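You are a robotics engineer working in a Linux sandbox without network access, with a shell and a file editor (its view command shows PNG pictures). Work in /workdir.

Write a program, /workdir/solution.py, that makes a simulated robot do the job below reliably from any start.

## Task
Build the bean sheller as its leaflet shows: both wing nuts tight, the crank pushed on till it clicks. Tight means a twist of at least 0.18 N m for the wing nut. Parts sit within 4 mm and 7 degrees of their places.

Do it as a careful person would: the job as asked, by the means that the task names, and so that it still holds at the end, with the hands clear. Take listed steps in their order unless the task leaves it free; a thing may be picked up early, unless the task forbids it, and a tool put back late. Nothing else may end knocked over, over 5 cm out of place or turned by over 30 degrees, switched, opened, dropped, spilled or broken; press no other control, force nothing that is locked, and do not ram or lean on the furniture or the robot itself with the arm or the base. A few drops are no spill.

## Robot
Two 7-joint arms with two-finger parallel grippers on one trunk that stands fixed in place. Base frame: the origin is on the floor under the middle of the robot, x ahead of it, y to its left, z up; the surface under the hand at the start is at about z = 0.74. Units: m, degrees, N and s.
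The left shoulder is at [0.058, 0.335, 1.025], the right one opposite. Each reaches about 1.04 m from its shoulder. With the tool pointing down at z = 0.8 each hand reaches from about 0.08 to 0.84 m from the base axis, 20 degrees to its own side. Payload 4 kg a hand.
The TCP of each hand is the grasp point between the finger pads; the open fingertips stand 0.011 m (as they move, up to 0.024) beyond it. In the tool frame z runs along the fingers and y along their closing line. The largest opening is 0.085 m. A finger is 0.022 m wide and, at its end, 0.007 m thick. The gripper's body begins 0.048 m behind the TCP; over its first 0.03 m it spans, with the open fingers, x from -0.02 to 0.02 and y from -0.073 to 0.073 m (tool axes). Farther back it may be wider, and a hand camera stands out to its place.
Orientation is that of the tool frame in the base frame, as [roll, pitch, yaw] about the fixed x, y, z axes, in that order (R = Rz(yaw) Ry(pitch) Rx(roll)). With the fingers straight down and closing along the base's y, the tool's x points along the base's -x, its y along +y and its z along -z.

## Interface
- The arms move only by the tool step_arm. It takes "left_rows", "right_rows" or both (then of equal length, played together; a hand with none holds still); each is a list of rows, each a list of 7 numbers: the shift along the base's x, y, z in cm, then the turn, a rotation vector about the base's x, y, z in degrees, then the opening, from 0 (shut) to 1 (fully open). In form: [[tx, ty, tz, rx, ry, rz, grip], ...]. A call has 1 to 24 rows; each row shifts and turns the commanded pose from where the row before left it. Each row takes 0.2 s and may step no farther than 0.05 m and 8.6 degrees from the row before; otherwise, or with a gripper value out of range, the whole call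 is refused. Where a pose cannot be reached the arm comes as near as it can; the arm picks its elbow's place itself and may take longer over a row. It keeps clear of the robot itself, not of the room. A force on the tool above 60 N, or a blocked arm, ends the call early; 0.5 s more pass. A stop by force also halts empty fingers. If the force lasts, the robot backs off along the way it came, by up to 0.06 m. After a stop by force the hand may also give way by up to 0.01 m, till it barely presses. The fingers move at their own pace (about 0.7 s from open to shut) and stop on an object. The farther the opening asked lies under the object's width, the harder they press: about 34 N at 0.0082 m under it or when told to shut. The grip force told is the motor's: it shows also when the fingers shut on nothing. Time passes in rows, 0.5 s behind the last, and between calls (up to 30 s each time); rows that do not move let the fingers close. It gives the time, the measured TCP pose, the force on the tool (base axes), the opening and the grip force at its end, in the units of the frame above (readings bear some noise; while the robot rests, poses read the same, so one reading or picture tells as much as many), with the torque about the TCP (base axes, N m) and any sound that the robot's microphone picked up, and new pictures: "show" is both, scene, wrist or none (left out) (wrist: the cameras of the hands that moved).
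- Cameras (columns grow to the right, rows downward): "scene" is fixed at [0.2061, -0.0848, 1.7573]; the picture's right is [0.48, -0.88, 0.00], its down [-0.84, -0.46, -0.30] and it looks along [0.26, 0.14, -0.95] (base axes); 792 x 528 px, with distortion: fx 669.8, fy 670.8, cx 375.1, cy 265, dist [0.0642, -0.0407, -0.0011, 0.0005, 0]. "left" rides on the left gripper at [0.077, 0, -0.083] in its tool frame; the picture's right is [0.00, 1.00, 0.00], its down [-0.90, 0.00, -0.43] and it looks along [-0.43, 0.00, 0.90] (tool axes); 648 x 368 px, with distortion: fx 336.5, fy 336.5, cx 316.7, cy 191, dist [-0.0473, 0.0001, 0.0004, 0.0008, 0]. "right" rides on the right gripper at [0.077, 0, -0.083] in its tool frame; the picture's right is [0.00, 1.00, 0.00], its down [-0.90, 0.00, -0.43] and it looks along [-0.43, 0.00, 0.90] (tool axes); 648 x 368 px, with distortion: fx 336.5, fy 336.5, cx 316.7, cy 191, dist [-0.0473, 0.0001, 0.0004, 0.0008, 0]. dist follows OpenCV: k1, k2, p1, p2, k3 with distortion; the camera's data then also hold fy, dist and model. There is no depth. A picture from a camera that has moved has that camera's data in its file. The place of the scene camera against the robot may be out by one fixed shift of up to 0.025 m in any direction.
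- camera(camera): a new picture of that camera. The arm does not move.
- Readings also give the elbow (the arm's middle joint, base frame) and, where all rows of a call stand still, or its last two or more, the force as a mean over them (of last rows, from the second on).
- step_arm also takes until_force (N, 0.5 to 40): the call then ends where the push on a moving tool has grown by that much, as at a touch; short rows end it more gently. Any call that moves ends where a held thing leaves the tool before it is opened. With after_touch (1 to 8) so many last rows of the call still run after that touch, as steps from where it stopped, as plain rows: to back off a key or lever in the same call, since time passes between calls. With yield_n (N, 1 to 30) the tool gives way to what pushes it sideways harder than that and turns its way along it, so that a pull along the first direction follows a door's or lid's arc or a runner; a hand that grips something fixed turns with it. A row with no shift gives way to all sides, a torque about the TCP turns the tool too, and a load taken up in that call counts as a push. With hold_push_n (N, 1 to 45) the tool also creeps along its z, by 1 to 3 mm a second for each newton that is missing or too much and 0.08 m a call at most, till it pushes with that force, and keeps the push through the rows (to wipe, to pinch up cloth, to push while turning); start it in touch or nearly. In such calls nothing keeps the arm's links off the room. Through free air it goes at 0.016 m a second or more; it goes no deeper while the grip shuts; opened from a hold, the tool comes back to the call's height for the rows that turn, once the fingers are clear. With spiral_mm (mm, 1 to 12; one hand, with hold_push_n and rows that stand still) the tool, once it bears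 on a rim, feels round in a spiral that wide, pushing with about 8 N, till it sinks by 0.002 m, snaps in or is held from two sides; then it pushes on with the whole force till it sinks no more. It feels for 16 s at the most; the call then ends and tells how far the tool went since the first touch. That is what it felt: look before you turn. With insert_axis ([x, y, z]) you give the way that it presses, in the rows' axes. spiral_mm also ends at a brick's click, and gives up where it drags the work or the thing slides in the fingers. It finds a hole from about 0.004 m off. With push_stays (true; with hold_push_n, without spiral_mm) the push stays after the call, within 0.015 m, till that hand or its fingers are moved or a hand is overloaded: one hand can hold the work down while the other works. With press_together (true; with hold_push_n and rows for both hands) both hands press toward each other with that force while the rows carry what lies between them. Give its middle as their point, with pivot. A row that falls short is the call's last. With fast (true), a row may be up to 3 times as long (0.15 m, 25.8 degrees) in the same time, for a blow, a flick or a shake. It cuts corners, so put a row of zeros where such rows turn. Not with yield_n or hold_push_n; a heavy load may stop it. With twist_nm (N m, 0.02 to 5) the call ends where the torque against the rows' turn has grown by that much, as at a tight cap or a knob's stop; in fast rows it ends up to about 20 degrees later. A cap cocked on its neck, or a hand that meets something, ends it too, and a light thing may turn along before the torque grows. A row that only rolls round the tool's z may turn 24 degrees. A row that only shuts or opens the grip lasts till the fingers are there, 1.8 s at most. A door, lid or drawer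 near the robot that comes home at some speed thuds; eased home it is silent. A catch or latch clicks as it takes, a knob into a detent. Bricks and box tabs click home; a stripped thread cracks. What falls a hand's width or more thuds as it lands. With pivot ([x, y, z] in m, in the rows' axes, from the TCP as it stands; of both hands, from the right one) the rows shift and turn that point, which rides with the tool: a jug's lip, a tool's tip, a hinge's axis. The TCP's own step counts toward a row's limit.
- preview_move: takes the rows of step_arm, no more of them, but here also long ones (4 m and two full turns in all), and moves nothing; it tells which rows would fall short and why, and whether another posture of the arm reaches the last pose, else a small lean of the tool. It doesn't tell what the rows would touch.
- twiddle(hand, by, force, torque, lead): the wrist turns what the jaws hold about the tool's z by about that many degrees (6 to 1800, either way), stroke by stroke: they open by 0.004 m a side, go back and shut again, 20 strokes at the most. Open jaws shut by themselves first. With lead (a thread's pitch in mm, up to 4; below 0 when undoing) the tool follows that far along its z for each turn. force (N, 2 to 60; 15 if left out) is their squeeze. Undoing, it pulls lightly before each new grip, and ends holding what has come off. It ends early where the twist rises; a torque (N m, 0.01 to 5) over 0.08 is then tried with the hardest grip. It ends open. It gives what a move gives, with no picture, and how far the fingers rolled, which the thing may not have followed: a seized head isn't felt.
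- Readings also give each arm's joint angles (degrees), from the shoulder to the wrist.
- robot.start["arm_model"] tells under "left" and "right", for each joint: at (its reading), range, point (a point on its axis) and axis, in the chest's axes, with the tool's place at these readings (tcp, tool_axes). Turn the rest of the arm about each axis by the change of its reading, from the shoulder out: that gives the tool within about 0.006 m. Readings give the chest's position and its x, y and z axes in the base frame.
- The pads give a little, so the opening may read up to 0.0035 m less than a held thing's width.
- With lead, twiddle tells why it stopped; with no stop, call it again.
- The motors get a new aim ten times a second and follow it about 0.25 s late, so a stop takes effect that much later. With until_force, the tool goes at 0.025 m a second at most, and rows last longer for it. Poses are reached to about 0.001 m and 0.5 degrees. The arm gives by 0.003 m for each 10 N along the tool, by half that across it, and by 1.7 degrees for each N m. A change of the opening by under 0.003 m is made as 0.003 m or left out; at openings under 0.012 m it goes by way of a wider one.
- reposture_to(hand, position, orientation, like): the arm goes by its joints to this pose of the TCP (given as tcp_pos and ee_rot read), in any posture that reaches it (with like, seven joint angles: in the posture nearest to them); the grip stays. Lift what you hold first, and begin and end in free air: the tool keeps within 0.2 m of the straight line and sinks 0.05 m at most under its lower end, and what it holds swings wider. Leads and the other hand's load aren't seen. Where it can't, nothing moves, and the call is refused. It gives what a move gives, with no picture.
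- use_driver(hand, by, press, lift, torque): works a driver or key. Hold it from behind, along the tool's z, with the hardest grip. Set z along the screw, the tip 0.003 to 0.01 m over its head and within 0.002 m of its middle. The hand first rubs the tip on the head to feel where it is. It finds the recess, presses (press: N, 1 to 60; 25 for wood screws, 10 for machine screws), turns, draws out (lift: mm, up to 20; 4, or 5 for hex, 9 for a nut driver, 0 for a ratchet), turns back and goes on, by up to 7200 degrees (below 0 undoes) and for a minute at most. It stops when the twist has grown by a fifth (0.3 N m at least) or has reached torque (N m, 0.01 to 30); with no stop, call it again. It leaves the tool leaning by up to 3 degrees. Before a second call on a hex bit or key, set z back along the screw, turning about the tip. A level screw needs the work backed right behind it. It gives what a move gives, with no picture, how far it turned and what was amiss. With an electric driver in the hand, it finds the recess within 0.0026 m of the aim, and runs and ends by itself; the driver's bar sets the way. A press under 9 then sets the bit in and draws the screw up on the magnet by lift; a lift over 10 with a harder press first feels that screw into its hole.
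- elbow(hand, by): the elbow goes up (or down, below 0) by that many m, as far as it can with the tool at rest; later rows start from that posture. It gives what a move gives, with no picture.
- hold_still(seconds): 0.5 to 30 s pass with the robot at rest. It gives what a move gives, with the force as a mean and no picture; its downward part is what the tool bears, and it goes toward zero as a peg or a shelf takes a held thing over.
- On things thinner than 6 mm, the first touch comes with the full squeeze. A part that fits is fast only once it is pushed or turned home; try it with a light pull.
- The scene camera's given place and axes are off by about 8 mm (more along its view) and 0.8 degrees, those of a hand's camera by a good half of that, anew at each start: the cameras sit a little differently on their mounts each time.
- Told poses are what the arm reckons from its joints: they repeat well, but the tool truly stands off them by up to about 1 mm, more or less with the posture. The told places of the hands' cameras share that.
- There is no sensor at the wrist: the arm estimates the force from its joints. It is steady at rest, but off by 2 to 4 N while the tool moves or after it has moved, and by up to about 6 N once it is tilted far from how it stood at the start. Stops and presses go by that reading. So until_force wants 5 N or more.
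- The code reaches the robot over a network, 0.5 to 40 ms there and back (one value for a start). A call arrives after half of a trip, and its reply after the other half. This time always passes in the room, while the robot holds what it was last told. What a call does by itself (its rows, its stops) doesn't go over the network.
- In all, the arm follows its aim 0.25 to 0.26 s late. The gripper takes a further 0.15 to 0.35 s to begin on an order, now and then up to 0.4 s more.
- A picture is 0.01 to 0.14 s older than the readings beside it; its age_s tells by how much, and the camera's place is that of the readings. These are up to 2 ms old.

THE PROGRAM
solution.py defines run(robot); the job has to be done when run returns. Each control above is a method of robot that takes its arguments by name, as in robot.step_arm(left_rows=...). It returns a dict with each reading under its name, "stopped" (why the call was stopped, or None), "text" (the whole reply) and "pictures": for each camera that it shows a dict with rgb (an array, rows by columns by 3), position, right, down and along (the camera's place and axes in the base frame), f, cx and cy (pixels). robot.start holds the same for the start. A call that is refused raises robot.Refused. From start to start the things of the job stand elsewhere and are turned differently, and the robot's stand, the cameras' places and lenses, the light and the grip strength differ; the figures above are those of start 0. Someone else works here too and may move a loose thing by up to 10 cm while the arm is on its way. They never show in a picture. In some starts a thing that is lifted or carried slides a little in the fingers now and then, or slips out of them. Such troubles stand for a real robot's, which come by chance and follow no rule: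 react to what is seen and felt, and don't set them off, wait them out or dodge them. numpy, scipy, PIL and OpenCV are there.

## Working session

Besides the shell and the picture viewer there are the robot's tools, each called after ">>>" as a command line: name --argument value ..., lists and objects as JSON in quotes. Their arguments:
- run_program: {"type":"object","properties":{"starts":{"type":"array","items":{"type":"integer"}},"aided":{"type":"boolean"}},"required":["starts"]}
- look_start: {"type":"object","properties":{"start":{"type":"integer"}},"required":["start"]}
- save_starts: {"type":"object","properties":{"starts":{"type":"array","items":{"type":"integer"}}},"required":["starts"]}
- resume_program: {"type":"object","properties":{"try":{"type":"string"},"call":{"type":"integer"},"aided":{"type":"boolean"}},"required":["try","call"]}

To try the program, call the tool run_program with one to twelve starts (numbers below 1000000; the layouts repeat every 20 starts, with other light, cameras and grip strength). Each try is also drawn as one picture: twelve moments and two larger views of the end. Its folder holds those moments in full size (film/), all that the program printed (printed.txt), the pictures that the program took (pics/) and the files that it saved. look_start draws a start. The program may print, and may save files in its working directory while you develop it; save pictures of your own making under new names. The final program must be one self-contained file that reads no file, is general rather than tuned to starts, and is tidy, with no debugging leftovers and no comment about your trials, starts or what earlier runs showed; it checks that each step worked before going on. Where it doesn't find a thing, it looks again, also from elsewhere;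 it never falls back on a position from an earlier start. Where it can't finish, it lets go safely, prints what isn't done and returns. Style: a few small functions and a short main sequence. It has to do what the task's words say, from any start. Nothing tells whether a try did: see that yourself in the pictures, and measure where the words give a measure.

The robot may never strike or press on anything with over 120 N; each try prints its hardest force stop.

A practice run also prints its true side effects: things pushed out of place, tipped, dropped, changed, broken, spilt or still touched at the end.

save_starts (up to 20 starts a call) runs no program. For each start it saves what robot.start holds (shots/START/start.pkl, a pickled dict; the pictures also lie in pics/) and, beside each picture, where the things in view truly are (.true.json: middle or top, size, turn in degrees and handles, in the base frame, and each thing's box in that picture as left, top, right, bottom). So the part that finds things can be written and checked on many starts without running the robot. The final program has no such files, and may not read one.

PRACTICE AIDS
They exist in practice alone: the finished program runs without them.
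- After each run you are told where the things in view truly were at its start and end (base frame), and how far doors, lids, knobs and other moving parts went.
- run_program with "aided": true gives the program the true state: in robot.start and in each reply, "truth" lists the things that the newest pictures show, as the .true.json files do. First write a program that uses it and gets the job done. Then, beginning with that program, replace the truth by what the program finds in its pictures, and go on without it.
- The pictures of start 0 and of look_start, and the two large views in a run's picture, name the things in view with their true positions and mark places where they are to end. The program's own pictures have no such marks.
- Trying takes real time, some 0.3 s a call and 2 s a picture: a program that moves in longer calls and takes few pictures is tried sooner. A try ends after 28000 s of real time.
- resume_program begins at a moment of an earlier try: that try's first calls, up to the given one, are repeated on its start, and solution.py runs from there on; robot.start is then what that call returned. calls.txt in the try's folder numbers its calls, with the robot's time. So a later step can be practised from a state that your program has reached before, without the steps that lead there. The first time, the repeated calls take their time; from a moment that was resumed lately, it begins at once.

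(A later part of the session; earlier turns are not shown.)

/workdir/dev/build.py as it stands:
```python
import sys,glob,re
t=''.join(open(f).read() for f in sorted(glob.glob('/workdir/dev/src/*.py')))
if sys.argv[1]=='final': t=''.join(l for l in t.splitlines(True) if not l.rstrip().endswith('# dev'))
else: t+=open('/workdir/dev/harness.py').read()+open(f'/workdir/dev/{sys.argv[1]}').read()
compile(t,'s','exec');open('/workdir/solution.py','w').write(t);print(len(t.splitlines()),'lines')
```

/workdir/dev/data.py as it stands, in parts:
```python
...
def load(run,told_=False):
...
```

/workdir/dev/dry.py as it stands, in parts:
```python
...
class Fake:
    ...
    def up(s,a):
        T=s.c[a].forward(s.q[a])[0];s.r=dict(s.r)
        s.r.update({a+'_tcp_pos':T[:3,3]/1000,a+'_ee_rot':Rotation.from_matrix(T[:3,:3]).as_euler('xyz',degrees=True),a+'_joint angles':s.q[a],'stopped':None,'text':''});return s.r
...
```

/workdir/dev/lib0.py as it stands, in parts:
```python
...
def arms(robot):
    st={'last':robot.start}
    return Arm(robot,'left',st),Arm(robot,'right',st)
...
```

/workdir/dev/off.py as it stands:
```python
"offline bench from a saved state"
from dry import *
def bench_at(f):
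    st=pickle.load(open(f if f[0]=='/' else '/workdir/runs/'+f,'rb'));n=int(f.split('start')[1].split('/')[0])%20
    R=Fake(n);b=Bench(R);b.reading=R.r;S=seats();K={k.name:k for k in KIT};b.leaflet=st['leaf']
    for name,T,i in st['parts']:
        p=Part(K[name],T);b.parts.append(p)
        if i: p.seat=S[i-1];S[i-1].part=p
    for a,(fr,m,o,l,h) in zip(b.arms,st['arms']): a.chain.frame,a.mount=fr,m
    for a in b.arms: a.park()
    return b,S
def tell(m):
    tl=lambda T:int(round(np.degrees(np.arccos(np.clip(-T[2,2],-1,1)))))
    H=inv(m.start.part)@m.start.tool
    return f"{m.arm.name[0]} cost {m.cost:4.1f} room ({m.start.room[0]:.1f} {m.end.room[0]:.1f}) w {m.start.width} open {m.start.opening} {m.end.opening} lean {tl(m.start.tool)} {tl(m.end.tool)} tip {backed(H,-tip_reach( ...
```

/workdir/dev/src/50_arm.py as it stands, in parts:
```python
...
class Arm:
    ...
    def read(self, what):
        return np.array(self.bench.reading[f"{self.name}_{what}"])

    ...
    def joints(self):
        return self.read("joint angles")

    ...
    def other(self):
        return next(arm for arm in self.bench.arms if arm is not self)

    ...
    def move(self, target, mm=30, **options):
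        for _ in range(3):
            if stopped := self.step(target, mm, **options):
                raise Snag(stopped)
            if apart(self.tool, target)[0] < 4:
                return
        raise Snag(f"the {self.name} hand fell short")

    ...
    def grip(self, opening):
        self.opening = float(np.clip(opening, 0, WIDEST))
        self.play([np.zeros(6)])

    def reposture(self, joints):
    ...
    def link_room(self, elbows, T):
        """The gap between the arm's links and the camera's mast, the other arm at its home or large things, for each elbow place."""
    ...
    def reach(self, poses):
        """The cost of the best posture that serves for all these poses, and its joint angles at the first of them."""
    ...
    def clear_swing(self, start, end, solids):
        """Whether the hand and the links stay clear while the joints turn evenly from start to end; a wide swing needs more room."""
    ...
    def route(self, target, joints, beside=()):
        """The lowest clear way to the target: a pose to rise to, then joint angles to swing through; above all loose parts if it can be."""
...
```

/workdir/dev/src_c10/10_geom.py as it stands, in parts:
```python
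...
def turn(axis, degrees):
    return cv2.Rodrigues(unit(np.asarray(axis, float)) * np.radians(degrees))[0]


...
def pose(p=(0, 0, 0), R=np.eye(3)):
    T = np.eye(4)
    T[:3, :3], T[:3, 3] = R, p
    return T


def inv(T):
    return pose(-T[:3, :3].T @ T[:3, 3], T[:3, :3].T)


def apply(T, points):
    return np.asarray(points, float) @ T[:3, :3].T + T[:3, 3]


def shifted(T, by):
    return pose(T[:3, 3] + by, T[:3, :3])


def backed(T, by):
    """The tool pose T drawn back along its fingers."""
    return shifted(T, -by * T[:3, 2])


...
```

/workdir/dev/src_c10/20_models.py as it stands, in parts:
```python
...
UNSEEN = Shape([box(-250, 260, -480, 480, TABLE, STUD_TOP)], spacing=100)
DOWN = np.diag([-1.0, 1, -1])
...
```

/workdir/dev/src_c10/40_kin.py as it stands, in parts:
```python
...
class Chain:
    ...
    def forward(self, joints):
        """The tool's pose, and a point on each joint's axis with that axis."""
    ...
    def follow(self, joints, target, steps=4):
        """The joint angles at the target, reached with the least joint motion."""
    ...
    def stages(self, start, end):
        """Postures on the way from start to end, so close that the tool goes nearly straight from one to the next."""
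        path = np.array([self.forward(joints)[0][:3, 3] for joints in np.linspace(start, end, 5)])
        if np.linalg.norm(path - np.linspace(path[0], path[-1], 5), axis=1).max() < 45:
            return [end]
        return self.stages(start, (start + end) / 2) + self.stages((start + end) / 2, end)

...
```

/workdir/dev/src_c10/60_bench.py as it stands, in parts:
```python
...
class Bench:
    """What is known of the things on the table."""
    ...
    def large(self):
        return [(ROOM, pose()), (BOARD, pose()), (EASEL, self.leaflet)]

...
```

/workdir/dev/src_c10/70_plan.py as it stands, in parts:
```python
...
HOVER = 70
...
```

```bash
cd /workdir/runs; sed -n 1,400p 031_start103/log.txt | awk -F'[][ ]' '$2>=280 && $2<=640' | cut -c1-230; awk '$1>=298 && $1<=315' 031_start103/texts.txt | cut -c1-250; awk '$1>=300 && $1<=312' 031_start103/calls.txt | cut -c1-350
```

```text
[280 792s] nudge False [ 0.06 -1.19 -1.56  0.16 -0.02  0.23] [ 1.21 -2.59  2.  ]
[281 793s] nudge False [ 0.03 -1.33 -1.66 -0.04 -0.12 -0.27] [ 2.02 -2.89  1.6 ]
[282 794s] sink None [ 0.03 -0.36  0.74  0.06  0.18  0.03] [-0.09 -2.    0.7 ]
[282 794s] let go [ 0.04 -1.36  0.74  0.06  0.18  0.03] [-0.09 -2.    0.7 ]
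[289 804s] seated [ 0.08 -0.43 -0.45  0.    0.06 -0.92] 0.42 -0.44 
[290 806s] == saved 5 white bearing
[290 806s] move white bearing right 17.2 [ 149.37 -221.38    1.25  -42.25  129.47   17.64] [-13.37 -62.    91.37 166.3    0.    68.88] True white bearing 24
[296 842s] before grasp [ 0.15 -0.87  0.22  0.01  0.07 -0.08] 0.37 
[303 852s] gripped 24.0 29.0 [0.2 0.6 1.1] [ 0.12 -0.26  0.64 -0.26  0.08 -0.19]
[305 853s] in hand [ 0.1   0.13  0.    0.26 -0.25  0.13] 0.4 24.0 
[308 855s] SNAG it found no way there; nothing moved
[314 867s] set down stopped in row 20 (right hand): the force on the tool change [ 0.08  1.11  0.7   0.07 -0.27  0.03] [-0.6 -0.   1.9]
[324 898s] studied white bearing 384.91 0.27 [   0.62    0.17 -179.97] 
[324 898s] move white bearing left 14.1 [-159.76   27.19   13.11  100.92 -101.15   42.1 ] [-13.37 -62.    96.37   0.   135.    -0.  ] True white bearing 24
[332 928s] before grasp [ 0.03  0.1   0.13 -0.3   0.25  0.03] 0.26 
[339 937s] gripped 24.0 26.3 [-0.7  1.4 -2.3] [ 0.58 -0.44  0.67 -0.14 -0.2  -0.05]
[341 939s] in hand [ 0.4  -0.1   0.09  0.15  0.88  0.06] 0.37 24.0 
[344 942s] SNAG it found no way there; nothing moved
[348 952s] set down stopped in row 20 (left hand): the force on the tool changed [ 0.37  0.25  0.16 -0.17 -0.48 -0.23] [-2.1  1.6 -2.4]
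[357 968s] studied white bearing 390.74 0.27 [-0.07 -0.41 -0.29] 
[357 968s] move white bearing right 14.2 [-160.03  -27.67    9.32  -90.96  -90.87  -52.87] [ -9.45 -62.    99.37   0.   150.    -0.  ] True white bearing 24
[366 1005s] before grasp [ 1.35 -0.79  0.13 -0.56  0.26 -0.12] 0.25 
[373 1014s] gripped 24.0 27.2 [1.4  0.51 1.7 ] [ 0.05  0.86 -0.1  -0.32 -0.08  0.46]
[375 1016s] in hand [-2.2   0.44 -1.19  0.81  0.8  -0.  ] 0.41 24.0 
[378 1019s] SNAG it found no way there; nothing moved
[394 1050s] base [ 1.17  0.24  0.38  0.02 -0.03  0.05] 0.45
[400 1066s] found white bearing [-158.32   14.49   -0.45   69.45  -69.48   69.89] 0.26 
[404 1085s] studied white bearing 605.72 0.31 [-0.21  0.04 -0.97] 
[404 1085s] move white bearing left 14.8 [-158.28   23.69   13.17  101.33  100.07  -41.68] [-13.37 -62.    96.37 166.3    0.    68.88] True white bearing 24
[410 1121s] before grasp [-0.59 -0.17 -0.18 -0.29 -0.17  1.18] 0.26 
[417 1130s] gripped 24.0 28.1 [-1.8  2.8 -2.6] [-0.69 -0.42  0.16  0.12 -0.08  0.11]
[419 1132s] in hand [-0.46 -0.01  0.2   0.11  0.07  0.12] 0.42 24.0 
[424 1151s] SNAG it found no way there; nothing moved
[444 1197s] base [ 0.81 -0.04  0.4   0.01 -0.03  0.08] 0.46
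[450 1213s] found white bearing [-159.15   14.36    0.2    69.58  -69.3    69.86] 0.25 
[454 1231s] studied white bearing 599.43 0.31 [-0.05 -0.14 -0.36] 
[454 1231s] move white bearing right 17.2 [-159.06  -29.29    9.29  -90.46  -91.13  -52.71] [ -9.45 -62.    99.37   0.   150.    -0.  ] True white bearing 24
[460 1268s] before grasp [ 0.96 -0.16  0.23 -0.38  0.27  0.05] 0.24 
[467 1277s] gripped 24.0 26.8 [ 2.7  -0.59  0.  ] [ 0.71 -0.25 -0.7  -0.09  0.14  0.34]
[469 1279s] in hand [-2.65  0.27 -1.38  0.38  0.21 -0.09] 0.41 24.0 
[472 1282s] SNAG it found no way there; nothing moved
[489 1312s] base [ 1.32  0.15  0.4   0.01 -0.04  0.09] 0.46
[495 1328s] found white bearing [-158.74   14.4    -0.25   70.17  -69.     70.13] 0.26 
[499 1346s] studied white bearing 599.59 0.31 [-0.18 -0.36 -0.64] 
[499 1346s] move white bearing right 17.5 [-158.07  -31.48   10.32  -90.17  -91.4   -52.6 ] [-10.7  -62.   125.54   0.   150.    -0.  ] True white bearing 24
[505 1384s] before grasp [ 0.91  0.23  0.14 -0.4   0.17 -0.29] 0.23 
[512 1393s] gripped 24.0 29.3 [-0.   0.1  0.7] [ 0.62 -0.59 -0.32 -0.37 -0.12  0.12]
[514 1395s] in hand [-2.46  0.39 -1.58  0.88  0.91  0.03] 0.41 24.0 
[517 1398s] SNAG it found no way there; nothing moved
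[534 1429s] base [ 1.27  0.02  0.26  0.   -0.03  0.09] 0.45
[540 1445s] found white bearing [-159.6    15.15    0.05   69.6   -68.94   70.12] 0.26 
[544 1463s] studied white bearing 590.11 0.32 [ 0.27 -0.09 -0.36] 
[544 1463s] move white bearing right 18.3 [-159.4   -25.35   13.31 -101.23  100.26   41.67] [-13.37 -62.   117.37 166.3    0.    68.88] True white bearing 24
[556 1511s] before grasp [ 0.16 -1.3  -0.22  0.12  0.22  0.11] 0.24 
[563 1520s] gripped 24.0 27.6 [-0.5  0.9 -0.3] [-0.07 -0.54  0.69  0.12 -0.09 -0.36]
[565 1522s] in hand [ 0.01 -0.05 -0.27 -0.52 -0.15  0.19] 0.37 24.0 
[568 1525s] SNAG it found no way there; nothing moved
[577 1547s] set down stopped in row 21 (right hand): the force on the tool change [ 0.72 -0.41 -1.02  0.09 -0.13  0.07] [0.7 0.6 1.4]
[589 1579s] studied white bearing 453.64 0.31 [-0.08 -0.23  0.19] 
[589 1579s] move white bearing right 1.6 [-160.77    3.59   28.25 -127.42  127.     -0.35] [ -0.   -62.    98.41 180.     0.     0.  ] True white bearing 24
[595 1601s] before grasp [-0.16 -0.49  0.05  0.45  0.2   0.03] 0.47 
[602 1610s] gripped 24.0 26.4 [1.4  0.31 1.8 ] [-0.19  0.36  0.84  0.09  0.28 -0.29]
[604 1612s] in hand [-0.05  0.02  0.27 -0.05 -0.55  0.48] 0.48 24.0 
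[608 1621s] in hand [ 0.08  0.15 -0.11 -0.    0.34 -0.17] 0.41 24.0 
[608 1621s] base seen [ 0.59 -0.92  0.61 -0.09 -0.18  0.01] 0.62
[608 1621s] mate seen [ 0.77 -0.3  -0.01  0.16  0.18 -0.25] 0.61
[616 1635s] sink stopped in row 11 (right hand): the force on the tool change [ 0.07  0.44  4.2  -0.14  0.08 -0.06] [-1.3  -0.11  4.6 ]
[617 1637s] nudge False [0.27 0.03 4.1  0.26 0.08 0.05] [-2.02  2.39  7.7 ]
[618 1638s] nudge False [ 0.22 -0.32  4.1   0.46 -0.12  0.05] [-0.32  3.6   8.1 ]
[619 1639s] sink stopped in row 3 (right hand): the force on the tool changed [ 0.05  0.26  4.2   0.16 -0.02  0.25] [-0.92  4.1   4.  ]
[621 1648s] spiral [ 0.18  0.6  -0.6  -0.74  0.88 -0.05] [-1.1 -0.2  4.5]
[622 1649s] sink None [ 0.35  0.74 -0.7  -0.14 -0.02  0.04] [-1.8  -0.31  5.  ]
[623 1651s] nudge False [-0.24 -0.28 -0.9   0.26 -0.02  0.15] [-0.41  1.5   5.8 ]
[624 1652s] nudge False [-0.24 -0.38 -0.9   0.26 -0.02  0.15] [-0.41  1.6   6.  ]
[625 1652s] sink None [-0.04  0.38 -0.9   0.06 -0.02 -0.25] [-0.21  2.1   7.4 ]
[625 1652s] let go [ 0.15 -0.02 -0.9   0.06 -0.02 -0.25] [-0.21  2.1   7.4 ]
[634 1665s] seated [ 1.59 -1.36 -0.38  0.12  0.1  -0.36] 0.44 -0.33 
[635 1666s] == saved 6 white bearing
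[640 1684s] studied white roller 351.85 0.24 [ 0.53 -0.01  0.06] 
[640 1684s] move white roller left 0.7 [ -95.06  300.9    15.5  -127.27  127.2     0.1 ] [   0.      6.     96.95  127.28 -127.28    0.  ] True white roller 30
298 step_arm right {'until_force': 7} | right joints allow a turn about the tool's z of: [230.0, -290.0] [0.7012, -0.2829, 0.7695] [1.6, -0.7, 1.1] [-0.07, 0.26, -0.08] 0.0405 0.1
299 step_arm right {} | right joints allow a turn about the tool's z of: [230.0, -290.0] [0.7013, -0.2826, 0.769] [1.7, 0.6, -0.2] [-0.17, 0.11, -0.15] 0.0405 0.1
300 step_arm right {} | right joints allow a turn about the tool's z of: [230.0, -290.0] [0.7009, -0.2826, 0.7686] [1.4, 0.8, 0.5] [-0.34, 0.14, -0.15] 0.0405 0.0
301 step_arm right {} | right joints allow a turn about the tool's z of: [230.0, -290.0] [0.7012, -0.2823, 0.7699] [1.4, -0.1, 0.6] [-0.2, 0.08, -0.25] 0.0405 0.0
302 step_arm right {} | right joints allow a turn about the tool's z of: [230.0, -290.0] [0.7016, -0.2826, 0.7685] [0.2, 0.5, 1.1] [-0.17, 0.05, -0.21] 0.0405 0.0
303 step_arm right {} | right joints allow a turn about the tool's z of: [230.0, -290.0] [0.7016, -0.2826, 0.7685] [0.2, 0.6, 1.1] [-0.18, 0.04, -0.22] 0.024 29.0
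304 step_arm right {} | right joints allow a turn about the tool's z of: [220.0, -230.0] [0.7012, -0.2829, 0.7936] [1.6, -0.7, -1.7] [0.05, 0.1, -0.04] 0.024 29.0
305 camera right {} | taken None None None None None
306 step_arm right {} | right joints allow a turn about the tool's z of: [130.0, -230.0] [0.7021, -0.283, 0.819] [0.6, -0.1, -0.7] [-0.05, -0.06, -0.17] 0.024 28.7
308 reposture_to right {} |  [0.702, -0.2829, 0.8188] [0.3, -0.4, -0.6] [-0.02, -0.09, -0.16] 0.024 28.7
309 camera right {} | taken None None None None None
310 step_arm right {} | right joints allow a turn about the tool's z of: [120.0, -230.0] [0.7019, -0.2827, 0.8448] [0.0, 0.8, 0.0] [-0.18, -0.14, -0.34] 0.024 29.2
311 step_arm right {} | right joints allow a turn about the tool's z of: [100.0, -360.0] [0.7021, -0.2825, 0.9247] [2.0, 0.3, -0.2] [-0.18, 0.24, -0.12] 0.024 28.5
312 reposture_to right {} |  [0.3925, -0.0605, 0.9704] [-0.2, -1.4, 1.3] [-0.1, -0.06, -0.33] 0.024 29.0
313 step_arm right {} | right joints allow a turn about the tool's z of: [160.0, -350.0] [0.3935, -0.0593, 0.8149] [0.5, -0.4, 0.8] [-0.15, 0.03, -0.21] 0.024 28.8
314 step_arm right {'until_force': 5} | right joints allow a turn about the tool's z of: [160.0, -180.0] / stopped in row 20 (right hand): the force on the tool changed by as much as was asked; the commanded pose now lies on the row's line, as far al
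315 step_arm right {} | right joints allow a turn about the tool's z of: [160.0, -180.0] [0.394, -0.0593, 0.7806] [-0.9, 0.3, 1.6] [-0.36, -0.16, -0.42] 0.0405 0.0
300 848.3 s step_arm
301 849.2 s step_arm
302 850.2 s step_arm
303 851.5 s step_arm
304 853.2 s step_arm
305 853.2 s camera
306 854.5 s step_arm
307 855.3 s reposture_to
308 855.3 s camera
309 857.0 s step_arm
310 859.0 s step_arm
311 860.8 s reposture_to
312 862.8 s step_arm
```

```bash
cd /workdir/dev; export OMP_NUM_THREADS=1; for d in ../runs/031_*; do echo "== $d"; ls $d | grep state | tr '\n' ' '; echo; grep -E " move |found no way" $d/log.txt | grep -B1 "found no way" | grep -v '^--' | cut -c1-200; done
cat > w9.py <<'E'
from off import *
np.set_printoptions(suppress=True,linewidth=200)
def P(v): return pose(v[:3],cv2.Rodrigues(np.radians(v[3:]))[0])
def case(state,side,s,e,up,w=24):
    b,S=bench_at(state);a=b.arms[side];R=b.robot;s,e=P(s),P(e)
    c,j=a.reach([backed(s,HOVER),s,shifted(s,Z*40)]);R.q[a.name]=a.chain.follow(j,shifted(s,Z*25));b.reading=R.up(a.name);R.w=w;a.grip(w-9)
    top=shifted(e,Z*up);c2,j=a.reach([top,e]);w=a.route(top,j);print(a.name,round(c,1),round(c2,1),'other',a.other.joints.round())
    q=a.chain.follow(a.joints,w[0]);F=inv(a.chain.frame)
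    for k,end in enumerate([q]+[x for st,en in zip([q]+w[1],w[1]) for x in a.chain.stages(st,en)]):
        T,p,_=a.chain.forward(end);print('   ',k,end.round(),'tcp',apply(F,T[:3,3]).round(),'wrist',apply(F,backed(T,a.chain.hand)[:3,3]).round(),'elbow',apply(F,p[3]).round(),'room',round(a.link_room(p[3:4],T)[0]))
if __name__=='__main__':
  s='031_start103/state_0290.pkl'
  case(s,1,[149.37,-221.38,1.25,-42.25,129.47,17.64],[-13.37,-62,91.37,166.3,0,68.88],82)
  case(s,0,[-159.76,27.19,13.11,100.92,-101.15,42.1],[-13.37,-62,96.37,0,135,0],82)
  case(s,1,[-160.03,-27.67,9.32,-90.96,-90.87,-52.87],[-9.45,-62,99.37,0,150,0],82)
  case(s,0,[-158.28,23.69,13.17,101.33,100.07,-41.68],[-13.37,-62,96.37,166.3,0,68.88],82)
  case(s,1,[-159.4,-25.35,13.31,-101.23,100.26,41.67],[-13.37,-62,117.37,166.3,0,68.88],61)
E
python3 w9.py
```

```text
== ../runs/031_start100
state_0040.pkl state_0086.pkl state_0119.pkl state_0165.pkl state_0204.pkl state_0285.pkl state_0332.pkl state_0373.pkl state_0413.pkl state_0488.pkl state_0523.pkl state_0612.pkl state_0687.pkl state_0729.pkl state_0768.pkl state_0807.pkl state_1017.pkl state_1205.pkl state_1273.pkl state_1339.pkl 
[817 2023s] move wing nut right 11.7 [-120.8  -387.41    9.93  129.31   73.65  -53.56] [-155.17  -16.08   10.87  -83.51 -112.24  -34.7 ] False wing nut 35.3
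[837 2062s] SNAG it found no way there; nothing moved
== ../runs/031_start103
state_0042.pkl state_0083.pkl state_0116.pkl state_0163.pkl state_0200.pkl state_0242.pkl state_0290.pkl state_0635.pkl state_0676.pkl state_0721.pkl state_0755.pkl state_0805.pkl state_0920.pkl state_0966.pkl state_1007.pkl state_1043.pkl state_1235.pkl state_1488.pkl state_1612.pkl state_1674.pkl 
[290 806s] move white bearing right 17.2 [ 149.37 -221.38    1.25  -42.25  129.47   17.64] [-13.37 -62.    91.37 166.3    0.    68.88] True white bearing 24
[308 855s] SNAG it found no way there; nothing moved
[324 898s] move white bearing left 14.1 [-159.76   27.19   13.11  100.92 -101.15   42.1 ] [-13.37 -62.    96.37   0.   135.    -0.  ] True white bearing 24
[344 942s] SNAG it found no way there; nothing moved
[357 968s] move white bearing right 14.2 [-160.03  -27.67    9.32  -90.96  -90.87  -52.87] [ -9.45 -62.    99.37   0.   150.    -0.  ] True white bearing 24
[378 1019s] SNAG it found no way there; nothing moved
[404 1085s] move white bearing left 14.8 [-158.28   23.69   13.17  101.33  100.07  -41.68] [-13.37 -62.    96.37 166.3    0.    68.88] True white bearing 24
[424 1151s] SNAG it found no way there; nothing moved
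[454 1231s] move white bearing right 17.2 [-159.06  -29.29    9.29  -90.46  -91.13  -52.71] [ -9.45 -62.    99.37   0.   150.    -0.  ] True white bearing 24
[472 1282s] SNAG it found no way there; nothing moved
[499 1346s] move white bearing right 17.5 [-158.07  -31.48   10.32  -90.17  -91.4   -52.6 ] [-10.7  -62.   125.54   0.   150.    -0.  ] True white bearing 24
[517 1398s] SNAG it found no way there; nothing moved
[544 1463s] move white bearing right 18.3 [-159.4   -25.35   13.31 -101.23  100.26   41.67] [-13.37 -62.   117.37 166.3    0.    68.88] True white bearing 24
[568 1525s] SNAG it found no way there; nothing moved
[1518 3679s] move gear guard left 11.5 [-159.71   51.2    12.15  110.43  110.16  -29.19] [-150.46   99.54   92.37   46.7  -112.74   26.96] False gear guard 44
[1533 3712s] SNAG it found no way there; nothing moved
[1544 3743s] move gear guard left 11.5 [-159.44   51.83    9.02   90.63  -91.11   52.64] [-170.38    0.     92.71    0.    150.     -0.  ] False gear guard 44
[1564 3783s] SNAG it found no way there; nothing moved
== ../runs/031_start108
state_0041.pkl state_0083.pkl state_0118.pkl state_0164.pkl state_0201.pkl state_0244.pkl state_0290.pkl state_0367.pkl state_0408.pkl state_0470.pkl state_0505.pkl state_0558.pkl state_0601.pkl state_0644.pkl state_0685.pkl state_0721.pkl state_0983.pkl state_1185.pkl state_1223.pkl state_1306.pkl 
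[290 786s] move white bearing right 11.6 [ 146.64 -302.2     1.42  148.39  -45.29   62.19] [-169.45   39.45   17.37   52.38  126.46  -21.7 ] False white bearing 24
[310 843s] SNAG it found no way there; nothing moved
[753 1897s] move wing nut right 12.0 [-181.49 -312.61    9.93 -143.22   54.55   59.32] [-155.11  -15.84   10.85  -83.   -112.49  -34.53] False wing nut 35.3
[771 1932s] SNAG it found no way there; nothing moved
[787 1979s] move wing nut right 13.1 [-154.84  -13.24    9.93 -116.57   87.36   48.28] [-174.76   97.82   10.92  152.59  -37.91   63.12] False wing nut 35.3
[810 2035s] SNAG it found no way there; nothing moved
== ../runs/031_start114
state_0040.pkl state_0081.pkl state_0117.pkl state_0162.pkl state_0268.pkl state_0309.pkl state_0358.pkl state_0464.pkl state_0505.pkl state_0552.pkl state_0588.pkl state_0637.pkl state_0676.pkl state_0721.pkl state_0762.pkl state_0796.pkl state_1031.pkl state_1463.pkl state_1554.pkl state_1640.pkl 
== ../runs/031_start115
state_0041.pkl state_0084.pkl state_0118.pkl state_0164.pkl state_0223.pkl state_0264.pkl state_0309.pkl state_0347.pkl state_0387.pkl state_0432.pkl state_0469.pkl state_0521.pkl state_0561.pkl state_0606.pkl state_0702.pkl state_0740.pkl state_0938.pkl state_1159.pkl state_1196.pkl state_1255.pkl 
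[965 2276s] move wing nut right 12.0 [-152.12 -102.97    9.93 -127.43   75.87   52.78] [-151.94 -105.28   10.75  -71.33 -118.28  -29.91] False wing nut 35.3
[984 2309s] SNAG it found no way there; nothing moved
== ../runs/031_start118
state_0040.pkl state_0081.pkl state_0114.pkl state_0163.pkl state_0201.pkl state_0243.pkl state_0288.pkl state_0327.pkl state_0367.pkl state_0411.pkl state_0446.pkl state_0492.pkl state_0566.pkl state_0608.pkl state_0647.pkl state_0686.pkl state_1020.pkl state_1270.pkl state_1317.pkl state_1374.pkl 
[780 1920s] move wing nut right 12.7 [-143.92 -104.69    9.93  -52.7  -126.35  -21.83] [-155.24  -15.32   10.94 -117.52   86.57   48.54] False wing nut 35.3
[798 1952s] SNAG it found no way there; nothing moved
right 1.2 1.1 other [  -9.   -5.    0.  105.    0.   80. -151.]
    0 [-11.  45.  -1. 102. -92.  30. -52.] tcp [ 701. -282.  844.] wrist [ 524. -410. 1063.] elbow [ 350. -390. 1324.] room 149
    1 [  37.   15.   -2.  119. -104.  -28.   76.] tcp [ 539. -122.  991.] wrist [ 320. -120. 1210.] elbow [ 151. -267. 1431.] room 159
left 1.8 1.3 other [ -48.   -5.  -35.  104.   -3.   80. -146.]
    0 [ 15.  22. -10. 117. 114. -40. -62.] tcp [393. -33. 959.] wrist [ 392.  186. 1179.] elbow [ 214.  293. 1415.] room 129
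    1 [ 35.  30. -10. 101.  89.   6.   9.] tcp [ 570. -119.  982.] wrist [ 392.   33. 1185.] elbow [ 237.  215. 1389.] room 142
    2 [ 54.  38. -10.  85.  63.  52.  80.] tcp [ 540. -122.  970.] wrist [ 321. -122. 1189.] elbow [ 218.  124. 1356.] room 115
right 2.3 1.0 other [  -9.   -5.    0.  105.    0.   80. -151.]
    0 [-21.  30. -22. 126. 111. -54. -32.] tcp [393. -86. 957.] wrist [ 389. -354. 1112.] elbow [ 253. -410. 1390.] room 86
    1 [ -8.  24. -29. 113.  75.  -4.  44.] tcp [ 615. -111.  989.] wrist [ 422. -240. 1195.] elbow [ 226. -359. 1410.] room 149
    2 [  5.  18. -35. 100.  40.  47. 119.] tcp [ 543. -122. 1029.] wrist [ 388. -121. 1297.] elbow [ 187. -325. 1426.] room 226
left 1.4 1.3 other [ -48.   -5.  -35.  104.   -3.   80. -146.]
    0 [ 23.  22.  -1. 117. -69.  44. -59.] tcp [395. -36. 960.] wrist [ 395.  183. 1178.] elbow [ 208.  273. 1414.] room 128
    1 [ 38.  30.  -5. 101. -93.  -4.  10.] tcp [ 569. -123.  980.] wrist [ 392.   28. 1184.] elbow [ 229.  203. 1389.] room 140
    2 [  54.   38.  -10.   85. -117.  -52.   80.] tcp [ 540. -122.  970.] wrist [ 321. -122. 1189.] elbow [ 218.  124. 1356.] room 115
right 1.9 0.9 other [  -9.   -5.    0.  105.    0.   80. -151.]
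    0 [ -4.  25. -11. 125. -63.  46. -44.] tcp [393. -84. 921.] wrist [ 393. -303. 1140.] elbow [ 234. -348. 1407.] room 88
    1 [  9.  19. -15. 120. -88.   6.  21.] tcp [541. -77. 964.] wrist [ 375. -206. 1191.] elbow [ 193. -314. 1424.] room 136
    2 [  23.   13.  -19.  115. -112.  -34.   87.] tcp [ 539. -122. 1026.] wrist [ 320. -120. 1245.] elbow [ 146. -300. 1435.] room 194
```

```bash
cd /workdir/dev; awk '$1>=340 && $1<=346 || $1>=374 && $1<=384 || $1>=418 && $1<=430' ../runs/031_start103/texts.txt | cut -c1-200 | sed 's/joints allow a turn about the tool.s z of//'; cat > x1.py <<'E'
def run(robot):
    st=pickle.load(open('/workdir/runs/031_start103/state_0290.pkl','rb'))
    robot.start=dict(robot.start,**st['model']);b=Bench(robot)
    for a,(fr,m,o,l,h) in zip(b.arms,st['arms']): a.chain.frame=fr
    a=b.arms[1];q0=a.joints;print('start',q0)
    J=np.array([37,15,-2,119,-104,-28,76.])
    def go(q,tag):
        try: a.reposture(q);print(tag,'ok',q.round(),a.joints.round(),(a.read('tcp_pos')*1000).round());return True
        except Snag as e: print(tag,'REFUSED',q.round(),e);return False
    if go(J,'direct'): go(q0,'back')
    for k in range(1,11): go(q0+(J-q0)*k/10,k)
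    go(J*[1,1,1,1,1,-1,1]+[0,0,0,0,180,0,-180],'flipped')
    go(J,'again')
    go(q0,'back')
E
python3 build.py x1.py
```

```text
340 step_arm left {} | left : [200.0, -160.0] [0.3935, -0.0331, 0.8047] [-1.8, 1.8, -4.5] [-0.62, -0.13, 0.3] 0.024 27.2
341 camera left {} | taken None None None None None
342 step_arm left {} | left : [290.0, -120.0] [0.3935, -0.0326, 0.9594] [-1.7, 2.3, -3.4] [-0.63, -0.09, 0.32] 0.024 27.0
344 reposture_to left {} |  [0.3935, -0.0327, 0.9595] [-1.7, 2.1, -3.4] [-0.62, -0.09, 0.32] 0.024 26.8
345 camera left {} | taken None None None None None
346 step_arm left {} | left : [290.0, -110.0] [0.3928, -0.0325, 0.9841] [-2.0, 1.9, -4.0] [-0.73, -0.12, 0.31] 0.024 26.7
374 step_arm right {} | right : [170.0, -170.0] [0.3942, -0.0871, 0.8029] [1.7, 1.7, -1.2] [-0.22, 0.05, -0.1] 0.024 27.1
375 camera right {} | taken None None None None None
376 step_arm right {} | right : [150.0, -210.0] [0.394, -0.088, 0.9575] [0.7, -0.4, 1.2] [-0.31, -0.09, -0.21] 0.024 27.0
378 reposture_to right {} |  [0.3938, -0.0881, 0.9581] [0.7, -0.5, 0.0] [-0.12, -0.09, -0.17] 0.024 26.7
379 camera right {} | taken None None None None None
380 step_arm right {} | right : [140.0, -270.0] [0.3945, -0.0882, 0.9833] [1.1, 0.7, 0.0] [-0.34, -0.03, -0.17] 0.024 27.2
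382 reposture_to right {} |  [0.3944, -0.0882, 0.983] [1.0, 0.6, 0.1] [-0.35, -0.03, -0.17] 0.024 26.7
383 step_arm right {'until_force': 6} | right : [160.0, -250.0] [0.3944, -0.0882, 0.8649] [0.7, -0.9, 1.2] [-0.31, -0.03, -0.26] 0.024 26.8
384 step_arm right {'until_force': 6} | right : [180.0, -170.0] / stopped in row 20 (right hand): the force on the tool changed by as much as was asked; the co
418 step_arm left {} | left : [20.0, -340.0] [0.393, -0.0365, 0.8038] [-1.8, 2.7, -4.1] [-0.76, -0.26, 0.35] 0.024 28.2
419 camera left {} | taken None None None None None
420 step_arm left {} | left : [50.0, -300.0] [0.393, -0.0362, 0.9597] [-0.8, 1.7, -3.8] [-0.77, -0.11, 0.07] 0.024 27.6
421 reposture_to left {} |  [0.5857, -0.1288, 1.0071] [-0.8, 1.9, -2.3] [-0.48, -0.31, 0.05] 0.024 28.1
423 reposture_to left {} |  [0.5857, -0.1287, 1.0075] [-1.0, 1.8, -2.6] [-0.49, -0.34, 0.06] 0.024 28.0
424 reposture_to left {} |  [0.3936, -0.0353, 0.9599] [-1.6, 1.8, -3.3] [-0.6, -0.17, 0.39] 0.024 27.9
425 camera left {} | taken None None None None None
426 step_arm left {} | left : [50.0, -300.0] [0.3935, -0.0361, 0.985] [-0.9, 2.2, -4.3] [-0.76, -0.1, 0.22] 0.024 27.9
428 reposture_to left {} |  [0.3935, -0.0361, 0.9847] [-1.0, 2.2, -4.3] [-0.76, -0.11, 0.23] 0.024 27.6
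429 step_arm left {'until_force': 6} | left : [30.0, -320.0] [0.3929, -0.0372, 0.8644] [-0.4, 2.2, -1.6] [-0.48, 0.03, 0.16] 0.024 27.7
430 step_arm left {'until_force': 6} | left : [20.0, -360.0] / stopped in row 19 (left hand): the force on the tool changed by as much as was asked; the comman
2076 lines
```

>>> resume_program --try "031_start103" --call 306

```text
start 103: the program ran to its end; ended at 869 s after 14 calls; force stops 0; side effects: bs mid1 is still touched; picture: runs/032_start103/film.png
truly, at the start (base frame, m): side frame middle [0.623, 0.13, 0.811], turned -90.0 degrees; brass bearing middle [0.616, -0.211, 0.76], turned 86.0 degrees; white bearing middle [0.724, -0.423, 0.755], turned -71.0 degrees; black bearing middle [0.643, -0.4, 0.764], turned -141.0 degrees; red buffer middle [0.577, -0.302, 0.76], turned 131.0 degrees; side frame middle [0.623, 0.19, 0.811], turned -90.0 degrees; brass bearing middle [0.713, -0.37, 0.748], turned -144.0 degrees; white bearing middle [0.702, -0.281, 0.754], turned -54.0 degrees; black bearing middle [0.583, -0.251, 0.764], turned 80.0 degrees; red buffer middle [0.573, -0.411, 0.76], turned -54.0 degrees; black roller middle [0.527, 0.247, 0.772], turned 0.0 degrees; white roller middle [0.457, 0.236, 0.772], turned 0.0 degrees; gear guard middle [0.761, 0.252, 0.753], turned -3.0 degrees; top plate middle [0.383, 0.235, 0.765], turned -90.0 degrees; pod pan middle [0.401, 0.066, 0.765], turned 84.0 degrees; wing nut middle [0.428, -0.166, 0.759], turned 105.0 degrees
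truly, at the end (base frame, m): side frame middle [0.554, -0.123, 0.825], turned -90.0 degrees; brass bearing middle [0.554, -0.123, 0.814], turned -90.0 degrees; white bearing middle [0.553, 0.002, 0.837], turned -91.0 degrees; black bearing middle [0.643, -0.4, 0.764], turned -141.0 degrees; red buffer middle [0.577, -0.302, 0.76], turned 131.0 degrees; side frame middle [0.554, 0.002, 0.825], turned -91.0 degrees; brass bearing middle [0.553, 0.002, 0.814], turned 90.0 degrees; white bearing middle [0.556, -0.12, 0.995], turned 90.0 degrees; black bearing middle [0.583, -0.251, 0.764], turned 80.0 degrees; red buffer middle [0.573, -0.411, 0.76], turned -54.0 degrees; black roller middle [0.554, -0.05, 0.822], turned -179.0 degrees; white roller middle [0.457, 0.236, 0.772], turned 0.0 degrees; feed chute middle [0.677, 0.338, 0.786], turned -33.0 degrees; gear guard middle [0.761, 0.252, 0.753], turned -3.0 degrees; top plate middle [0.383, 0.235, 0.765], turned -90.0 degrees; pod pan middle [0.401, 0.066, 0.765], turned 84.0 degrees
start [ -6.   47.7   6.3 101.5 -97.4  35.  -47.7]
direct REFUSED [  37.   15.   -2.  119. -104.  -28.   76.] it found no way there; nothing moved
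1 ok [ -2.  44.   5. 103. -98.  29. -35.] [ -2.  44.   5. 103. -98.  29. -36.] [ 697. -256.  833.]
2 ok [  3.  41.   5. 105. -99.  22. -23.] [  3.  41.   5. 105. -99.  22. -23.] [ 689. -232.  847.]
3 ok [  7.  38.   4. 107. -99.  16. -11.] [   7.   38.    4.  107. -100.   16.  -10.] [ 678. -209.  864.]
4 ok [  11.   35.    3.  108. -100.   10.    2.] [  12.   35.    5.  109. -101.   11.    2.] [ 664. -188.  880.]
5 ok [  16.   31.    2.  110. -101.    4.   14.] [ 17.  31.   4. 110. -99.   5.  12.] [ 648. -170.  898.]
6 ok [  20.   28.    1.  112. -101.   -3.   27.] [ 18.  28.  -0. 112. -98.  -3.  23.] [ 630. -154.  917.]
7 ok [  24.   25.    0.  114. -102.   -9.   39.] [ 23.  25.  -0. 114. -99.  -9.  36.] [ 610. -141.  936.]
8 ok [  28.   22.   -0.  116. -103.  -15.   51.] [  26.   22.   -3.  115. -103.  -16.   52.] [ 588. -131.  956.]
9 ok [  33.   18.   -1.  117. -103.  -22.   64.] [  32.   18.   -2.  117. -103.  -22.   63.] [ 565. -124.  976.]
10 ok [  37.   15.   -2.  119. -104.  -28.   76.] [  34.   15.   -5.  119. -104.  -29.   76.] [ 542. -120.  998.]
flipped REFUSED [  37.   15.   -2.  119.   76.   28. -104.] it found no way there; nothing moved
again ok [  37.   15.   -2.  119. -104.  -28.   76.] [  34.   15.   -5.  119. -104.  -29.   76.] [ 542. -120.  997.]
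back REFUSED [ -6.  48.   6. 102. -97.  35. -48.] it found no way there; nothing moved
```

```bash
cd /workdir/dev; cat > x2.py <<'E'
def run(robot):
    st=pickle.load(open('/workdir/runs/031_start103/state_0290.pkl','rb'))
    robot.start=dict(robot.start,**st['model']);b=Bench(robot)
    for a,(fr,m,o,l,h) in zip(b.arms,st['arms']): a.chain.frame=fr
    a=b.arms[1];rng=np.random.default_rng(0);L=[]
    a.move(shifted(a.tool,Z*150))
    def go(q,d=0):
        q0=a.joints;t0=b.reading['time_s']
        try: a.reposture(q);L.append((q0,q,a.joints,b.reading['time_s']-t0,d));return True
        except Snag as e:
            L.append((q0,q,None,0,d))
            return d<3 and go((q0+q)/2,d+1) and go(q,d+1)
    for k in range(110):
        T=pose((rng.uniform(-170,60),rng.uniform(-330,60),rng.uniform(230,280)),turn(Z,rng.uniform(0,360))@turn(Y,rng.choice([0,30,45,45]))@turn(Z,rng.choice([0,180]))@DOWN)
        c,j=a.reach([T])
        if c>6 or not a.clear_swing(a.joints,j,b.large()+[(UNSEEN,pose())]): continue
        for q in a.chain.stages(a.joints,j):
            if not go(q): break
    pickle.dump(L,open('L.pkl','wb'));print(len(L),sum(l[2] is None for l in L))
E
python3 build.py x2.py
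```

```text
2081 lines
```

>>> resume_program --try "031_start103" --call 306

```text
start 103: the program ran to its end; ended at 1335 s after 111 calls; force stops 0; side effects: none; picture: runs/033_start103/film.png
truly, at the start (base frame, m): side frame middle [0.623, 0.13, 0.811], turned -90.0 degrees; brass bearing middle [0.616, -0.211, 0.76], turned 86.0 degrees; white bearing middle [0.724, -0.423, 0.755], turned -71.0 degrees; black bearing middle [0.643, -0.4, 0.764], turned -141.0 degrees; red buffer middle [0.577, -0.302, 0.76], turned 131.0 degrees; side frame middle [0.623, 0.19, 0.811], turned -90.0 degrees; brass bearing middle [0.713, -0.37, 0.748], turned -144.0 degrees; white bearing middle [0.702, -0.281, 0.754], turned -54.0 degrees; black bearing middle [0.583, -0.251, 0.764], turned 80.0 degrees; red buffer middle [0.573, -0.411, 0.76], turned -54.0 degrees; black roller middle [0.527, 0.247, 0.772], turned 0.0 degrees; white roller middle [0.457, 0.236, 0.772], turned 0.0 degrees; gear guard middle [0.761, 0.252, 0.753], turned -3.0 degrees; top plate middle [0.383, 0.235, 0.765], turned -90.0 degrees; pod pan middle [0.401, 0.066, 0.765], turned 84.0 degrees; wing nut middle [0.428, -0.166, 0.759], turned 105.0 degrees
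truly, at the end (base frame, m): side frame middle [0.554, -0.123, 0.825], turned -90.0 degrees; brass bearing middle [0.554, -0.123, 0.814], turned -90.0 degrees; white bearing middle [0.553, 0.002, 0.837], turned -91.0 degrees; black bearing middle [0.643, -0.4, 0.764], turned -141.0 degrees; red buffer middle [0.577, -0.302, 0.76], turned 131.0 degrees; side frame middle [0.554, 0.002, 0.825], turned -91.0 degrees; brass bearing middle [0.553, 0.002, 0.814], turned 90.0 degrees; white bearing middle [0.727, -0.227, 0.752], turned -65.0 degrees; black bearing middle [0.583, -0.251, 0.764], turned 80.0 degrees; red buffer middle [0.573, -0.411, 0.76], turned -54.0 degrees; black roller middle [0.554, -0.05, 0.822], turned -179.0 degrees; white roller middle [0.457, 0.236, 0.772], turned 0.0 degrees; feed chute middle [0.677, 0.338, 0.786], turned -33.0 degrees; gear guard middle [0.761, 0.252, 0.753], turned -3.0 degrees; top plate middle [0.383, 0.235, 0.765], turned -90.0 degrees; pod pan middle [0.401, 0.066, 0.765], turned 84.0 degrees
110 0
```

```bash
cd /workdir/dev; python3 - <<'E'
import pickle,numpy as np
np.set_printoptions(suppress=True,linewidth=200)
L=pickle.load(open('../runs/033_start103/L.pkl','rb'))
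for q0,q,r,t,d in L:
    f='X' if q0[5]*q[5]<0 else ' '
    if f=='X' or np.abs(r-q).max()>6 or t>np.abs(q-q0).max()/40+2: print(f,q0.round(),q.round(),(r-q).round(),round(t,1),round(np.abs(q-q0).max()))
E
```

```text
  [13. 24. 11. 84. -5. 71.  4.] [ -8.  23. -27.  99.  35.  50.  57.] [ 0. -0.  1.  0. -0. -1.  1.] 3.4 52
  [ -8.  23. -26.  99.  34.  49.  58.] [-29.  22. -65. 114.  75.  28. 109.] [ 1. -1.  1.  0. -0. -1.  0.] 3.4 52
  [-29.  21. -64. 114.  74.  27. 109.] [ 12.  27. -32.  94.  49.  60. -10.] [ 0. -0.  1.  0. -0. -0.  0.] 6.7 119
  [ 13.  27. -31.  94.  49.  59. -10.] [  53.   33.    0.   73.   24.   93. -129.] [ 0. -0.  1.  0. -0. -0.  0.] 6.7 119
  [ -7.  28.  12.  96. -53.  74. -58.] [-21.   3.   0. 133. -72.  35. 109.] [ 2. -0.  2.  0.  0. -0. -0.] 9.2 167
X [-20.   2.   2. 133. -72.  34. 109.] [   5.    9.    1.  120. -100.  -13.   91.] [-3.  0. -3. -0. -1. -1.  2.] 3.1 47
  [  27.   16.   -3.  106. -126.  -60.   73.] [  13.   40.  -43.   61. -154.  -87.  -66.] [-0. -0. -0.  0.  0.  0. -0.] 7.7 139
X [ -0.  35. -36.  68. -93. -21. -66.] [  3.  35. -31.  67. -73.   0. -50.] [-1.  0. -2.  0. -2. -1.  3.] 1.8 21
X [  2.  35. -34.  67. -75.  -1. -48.] [  7.  34. -26.  66. -54.  21. -34.] [ 0. -0.  1.  0. -2. -0.  2.] 1.8 22
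  [ 19.  32. -10.  63.   5.  85.  14.] [ 28.  47.  -7.  43.   5.  90. -83.] [ 0. -0.  1. -0. -1. -0.  1.] 5.6 96
  [ 28.  47.  -6.  43.   4.  90. -82.] [-6. 22.  0. 81. -0. 77. 11.] [-1. -0. -2.  0.  1. -0. -1.] 5.4 93
  [-7. 22. -2. 81.  1. 77. 10.] [  8.  42.  -9.  70. -37.  85. 117.] [-1.  0. -2.  0.  1. -1. -1.] 6.0 106
  [-38. -11. -38. 133. -62.  23.  71.] [-15.   8. -37. 110.   7.  34.  -4.] [-1.  0. -1.  0. -0.  0.  0.] 4.5 74
  [-16.   8. -38. 110.   7.  34.  -3.] [ -7.  13. -22. 112.  65.  39.  89.] [-1.  0. -1. -0. -0.  0. -0.] 5.4 92
  [ 11.  47. -18.  51. -16.  92. 107.] [  7.  13.   0.  93.  -0.  74. -50.] [ 1.  0.  1. -0. -0.  0.  1.] 8.7 157
  [  7.  13.   1.  93.  -0.  74. -49.] [   4.   31.    0.   73.   -0.   77. -123.] [-0.  0. -1. -0.  1.  0. -0.] 4.4 74
  [ -28.  -17.  -24.  138.  -61.   27. -107.] [  7.  10.   3. 109. -21.  61. -27.] [-1. -0. -1.  0.  0. -1. -1.] 4.8 80
  [  6.  10.   1. 109. -20.  60. -28.] [42. 36. 29. 80. 20. 94. 53.] [-2. -0. -3. -0.  1.  1. -1.] 4.7 81
  [ 53.  21.   0. 107.  63.  39.  80.] [43. 24.  0. 91. 31. 58.  7.] [ 1. -0.  1.  0. -0. -0.  1.] 4.5 73
  [44. 24.  1. 91. 31. 58.  8.] [ 34.  27.   0.  75.  -0.  78. -66.] [ 1. -0.  2.  0. -1. -0.  1.] 4.4 74
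  [ 35.  27.   2.  75.  -1.  77. -65.] [-1. 32.  0. 70. -0. 77. 26.] [-0. -0. -0.  0.  0. -0. -0.] 5.3 91
  [-1. 32. -0. 71.  0. 77. 26.] [ -0.  17.   0. 102. -35.  51.  82.] [-1. -0. -1.  0.  1. -1. -1.] 3.6 57
  [23. 16. 18. 88. -5. 77. 96.] [ 32.  18.  16. 102. -40.  51. -99.] [ 1.  0.  1. -0. -0.  0.  0.] 10.6 195
  [ 33.  18.  18. 102. -40.  51. -98.] [  30.   39.   17.   60.   16.   95. -115.] [ 1.  0.  2. -0. -1. -0.  1.] 3.5 57
  [  31.   40.   19.   60.   15.   95. -115.] [ 30.  21.  14.  89.  -5.  71. -49.] [-1. -0. -1.  0.  0. -0. -0.] 4.1 66
  [ 29.  21.  13.  89.  -5.  70. -49.] [  24.   26.   12.   89.  -39.   55. -101.] [ 0. -0.  0.  0. -0. -0.  0.] 3.3 52
  [  24.   26.   13.   90.  -39.   55. -100.] [ 35.  27.  11.  73.  -5.  81. 147.] [-2.  0. -4. -0.  2.  0. -1.] 13.2 248
X [ 29.   6.  40. 122. -67.  30.  88.] [ 23.   2.  20. 127. -90.  -0.  85.] [ 5. -0.  6.  0.  5.  0. -5.] 2.3 31
X [  16.   -2.   -1.  133. -112.  -32.   82.] [ -3.   8.  -1. 113. -72.  19.   0.] [ 3. -0.  3.  0.  0.  0.  0.] 4.9 82
  [  0.   8.   2. 113. -72.  20.   0.] [-21.  18.   0.  93. -32.  70. -81.] [ 1. -0.  2.  0. -0.  0.  0.] 4.8 82
  [ -5.  30.   0.  92. -52.  62. -71.] [16. 23.  0. 79. -0. 79. 15.] [-2. -0. -2.  0.  1. -0. -1.] 5.0 86
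  [14. 23. -2. 79.  1. 79. 14.] [  35.    8.    0.  119.   54.   61. -115.] [ 2.  0.  2.  0.  0. -0.  0.] 7.3 129
  [  36.    8.    2.  119.   54.   61. -115.] [ 46.  -0.  -0. 130.  55.  60.  63.] [-11.   0. -11.  -0.   0.  -0.  -0.] 9.7 178
  [-32.  32. -13.  84. -41.  71. 108.] [  4.  28. -13.  84.  -4.  78.  -4.] [ 0. -0.  1.  0. -0. -0.  0.] 6.4 112
  [  4.  28. -12.  84.  -4.  78.  -4.] [  40.   24.  -13.   84.   33.   84. -116.] [ 1. -0.  1. -0. -0. -0.  0.] 6.4 112
  [  14.   33.   -8.   66.    4.   82. -109.] [ -4.  43. -34.  73.  -4. 106. 141.] [-1.  1. -3. -0.  1. -0. -2.] 13.2 250
  [ -5.  44. -36.  73.  -3. 106. 140.] [-19.  21. -15.  96. -27.  68. -75.] [ 1. -0.  1.  0. -1.  0.  1.] 11.6 214
  [-18.  21. -13.  96. -28.  68. -74.] [ 16.  18.  30. 111. -55.  49.  10.] [-1. -0. -2. -0.  1. -1. -1.] 5.0 83
  [ 15.  18.  28. 111. -55.  49.   9.] [ 51.  15.  74. 126. -83.  31.  93.] [-2. -1. -3. -0.  1. -2. -0.] 4.9 84
  [41. 22. 30. 90. 11. 92. 46.] [ 16.  30.  10.  71.  -5.  79. -70.] [ 0.  0.  1. -0. -0.  0.  0.] 6.6 116
  [ 16.  30.  11.  71.  -6.  80. -70.] [  63.   18.    0.  112.   53.   63. -121.] [-0.  0. -0. -0. -0.  0.  0.] 3.7 58
  [  63.   18.   -0.  112.   52.   63. -121.] [25. 37.  0. 54. -0. 89. 22.] [-1. -0. -2.  0.  1. -0. -1.] 7.8 143
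  [ 2. 19. -2. 85.  0. 76. 56.] [-36.   3. -41. 107. -38.  52. -20.] [ 5. -0.  6. -0. -1.  1.  0.] 4.6 77
  [-31.   3. -35. 107. -38.  53. -20.] [-75. -13. -79. 129. -76.  29. -97.] [ 0. -0.  0. -0.  0.  0. -0.] 4.5 77
  [-75. -13. -79. 129. -76.  29. -97.] [-43.   1. -51. 114. -53.  46. -58.] [-6.  1. -7. -0.  1. -0. -0.] 2.7 39
  [50. 45. 30. 67. 17. 97. 57.] [ 28.  33.  30.  80. -13.  85. -12.] [ 1.  0.  1.  0. -0.  0.  0.] 4.2 69
  [ 29.  33.  31.  80. -13.  85. -12.] [  6.  20.  30.  93. -42.  72. -82.] [-0.  0. -0. -0.  0.  0. -0.] 4.3 70
  [  5.  20.  30.  92. -42.  72. -82.] [  37.   41.   17.   60.   17.   91. -112.] [ 0. -0.  1.  0. -0. -0.  0.] 3.7 59
  [  37.   41.   17.   60.   17.   91. -111.] [50. 34. 10. 69. 25. 78. 84.] [-0. -0. -1.  0.  0. -0. -0.] 10.6 196
  [50. 34.  9. 70. 26. 78. 84.] [  -4.   32.    0.   70.   -0.   78. -127.] [ 1. -0.  2.  0. -1. -0.  1.] 11.3 211
  [  28.   37.    1.   60.   -1.   84. -101.] [51. 24.  0. 99. 45. 76. 58.] [-1.  0. -2.  0.  1.  0. -1.] 8.7 159
  [50. 24. -2. 99. 46. 77. 57.] [ 29.  18.  -1. 102.   9.  58. -34.] [ 0. -0.  1.  0. -0.  0.  0.] 5.4 91
  [ 29.  18.  -0. 102.   9.  58. -34.] [   8.   13.    0.  106.  -28.   40. -126.] [ 3. -0.  3.  0. -1.  0.  1.] 5.3 92
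  [  11.   13.    3.  106.  -29.   40. -125.] [-19.   1.   0. 129. -63.  43. -75.] [ 8. -0.  8.  0. -0. -0.  0.] 3.2 50
  [-12.   1.   8. 130. -63.  43. -74.] [ 21.  19.   0.  84.  -0.  78. 132.] [-2.  0. -3. -0.  1.  0. -1.] 11.2 207
  [ 19.  19.  -3.  84.   1.  78. 131.] [-17.  38. -18.  62.  -7. 106. -37.] [ 1. -0.  2.  0. -1.  0.  1.] 9.2 168
  [-16.  37. -16.  62.  -8. 106. -36.] [  9.  25. -12.  76.   5.  79.  33.] [-1.  0. -2.  0.  1.  0. -0.] 4.2 69
  [  8.  25. -14.  76.   6.  79.  33.] [ -4.  20. -29.  95.  37.  53. -23.] [-1. -0. -1.  0.  1. -0. -0.] 3.6 56
  [ -5.  20. -30.  96.  38.  53. -23.] [-17.  14. -44. 114.  69.  27. -78.] [ 3. -1.  3. -0. -1. -1.  1.] 3.5 55
X [-14.  14. -40. 114.  68.  27. -78.] [-13.  20. -26. 105. 100. -16. -76.] [ 1. -0.  1.  0. -1. -0.  1.] 2.9 43
  [ 69.  28.  79.  97. 152. -78. -96.] [ 23.  18.  34. 101. 139. -48.  66.] [ 2.  0.  2.  0. -1. -0.  1.] 8.8 162
```

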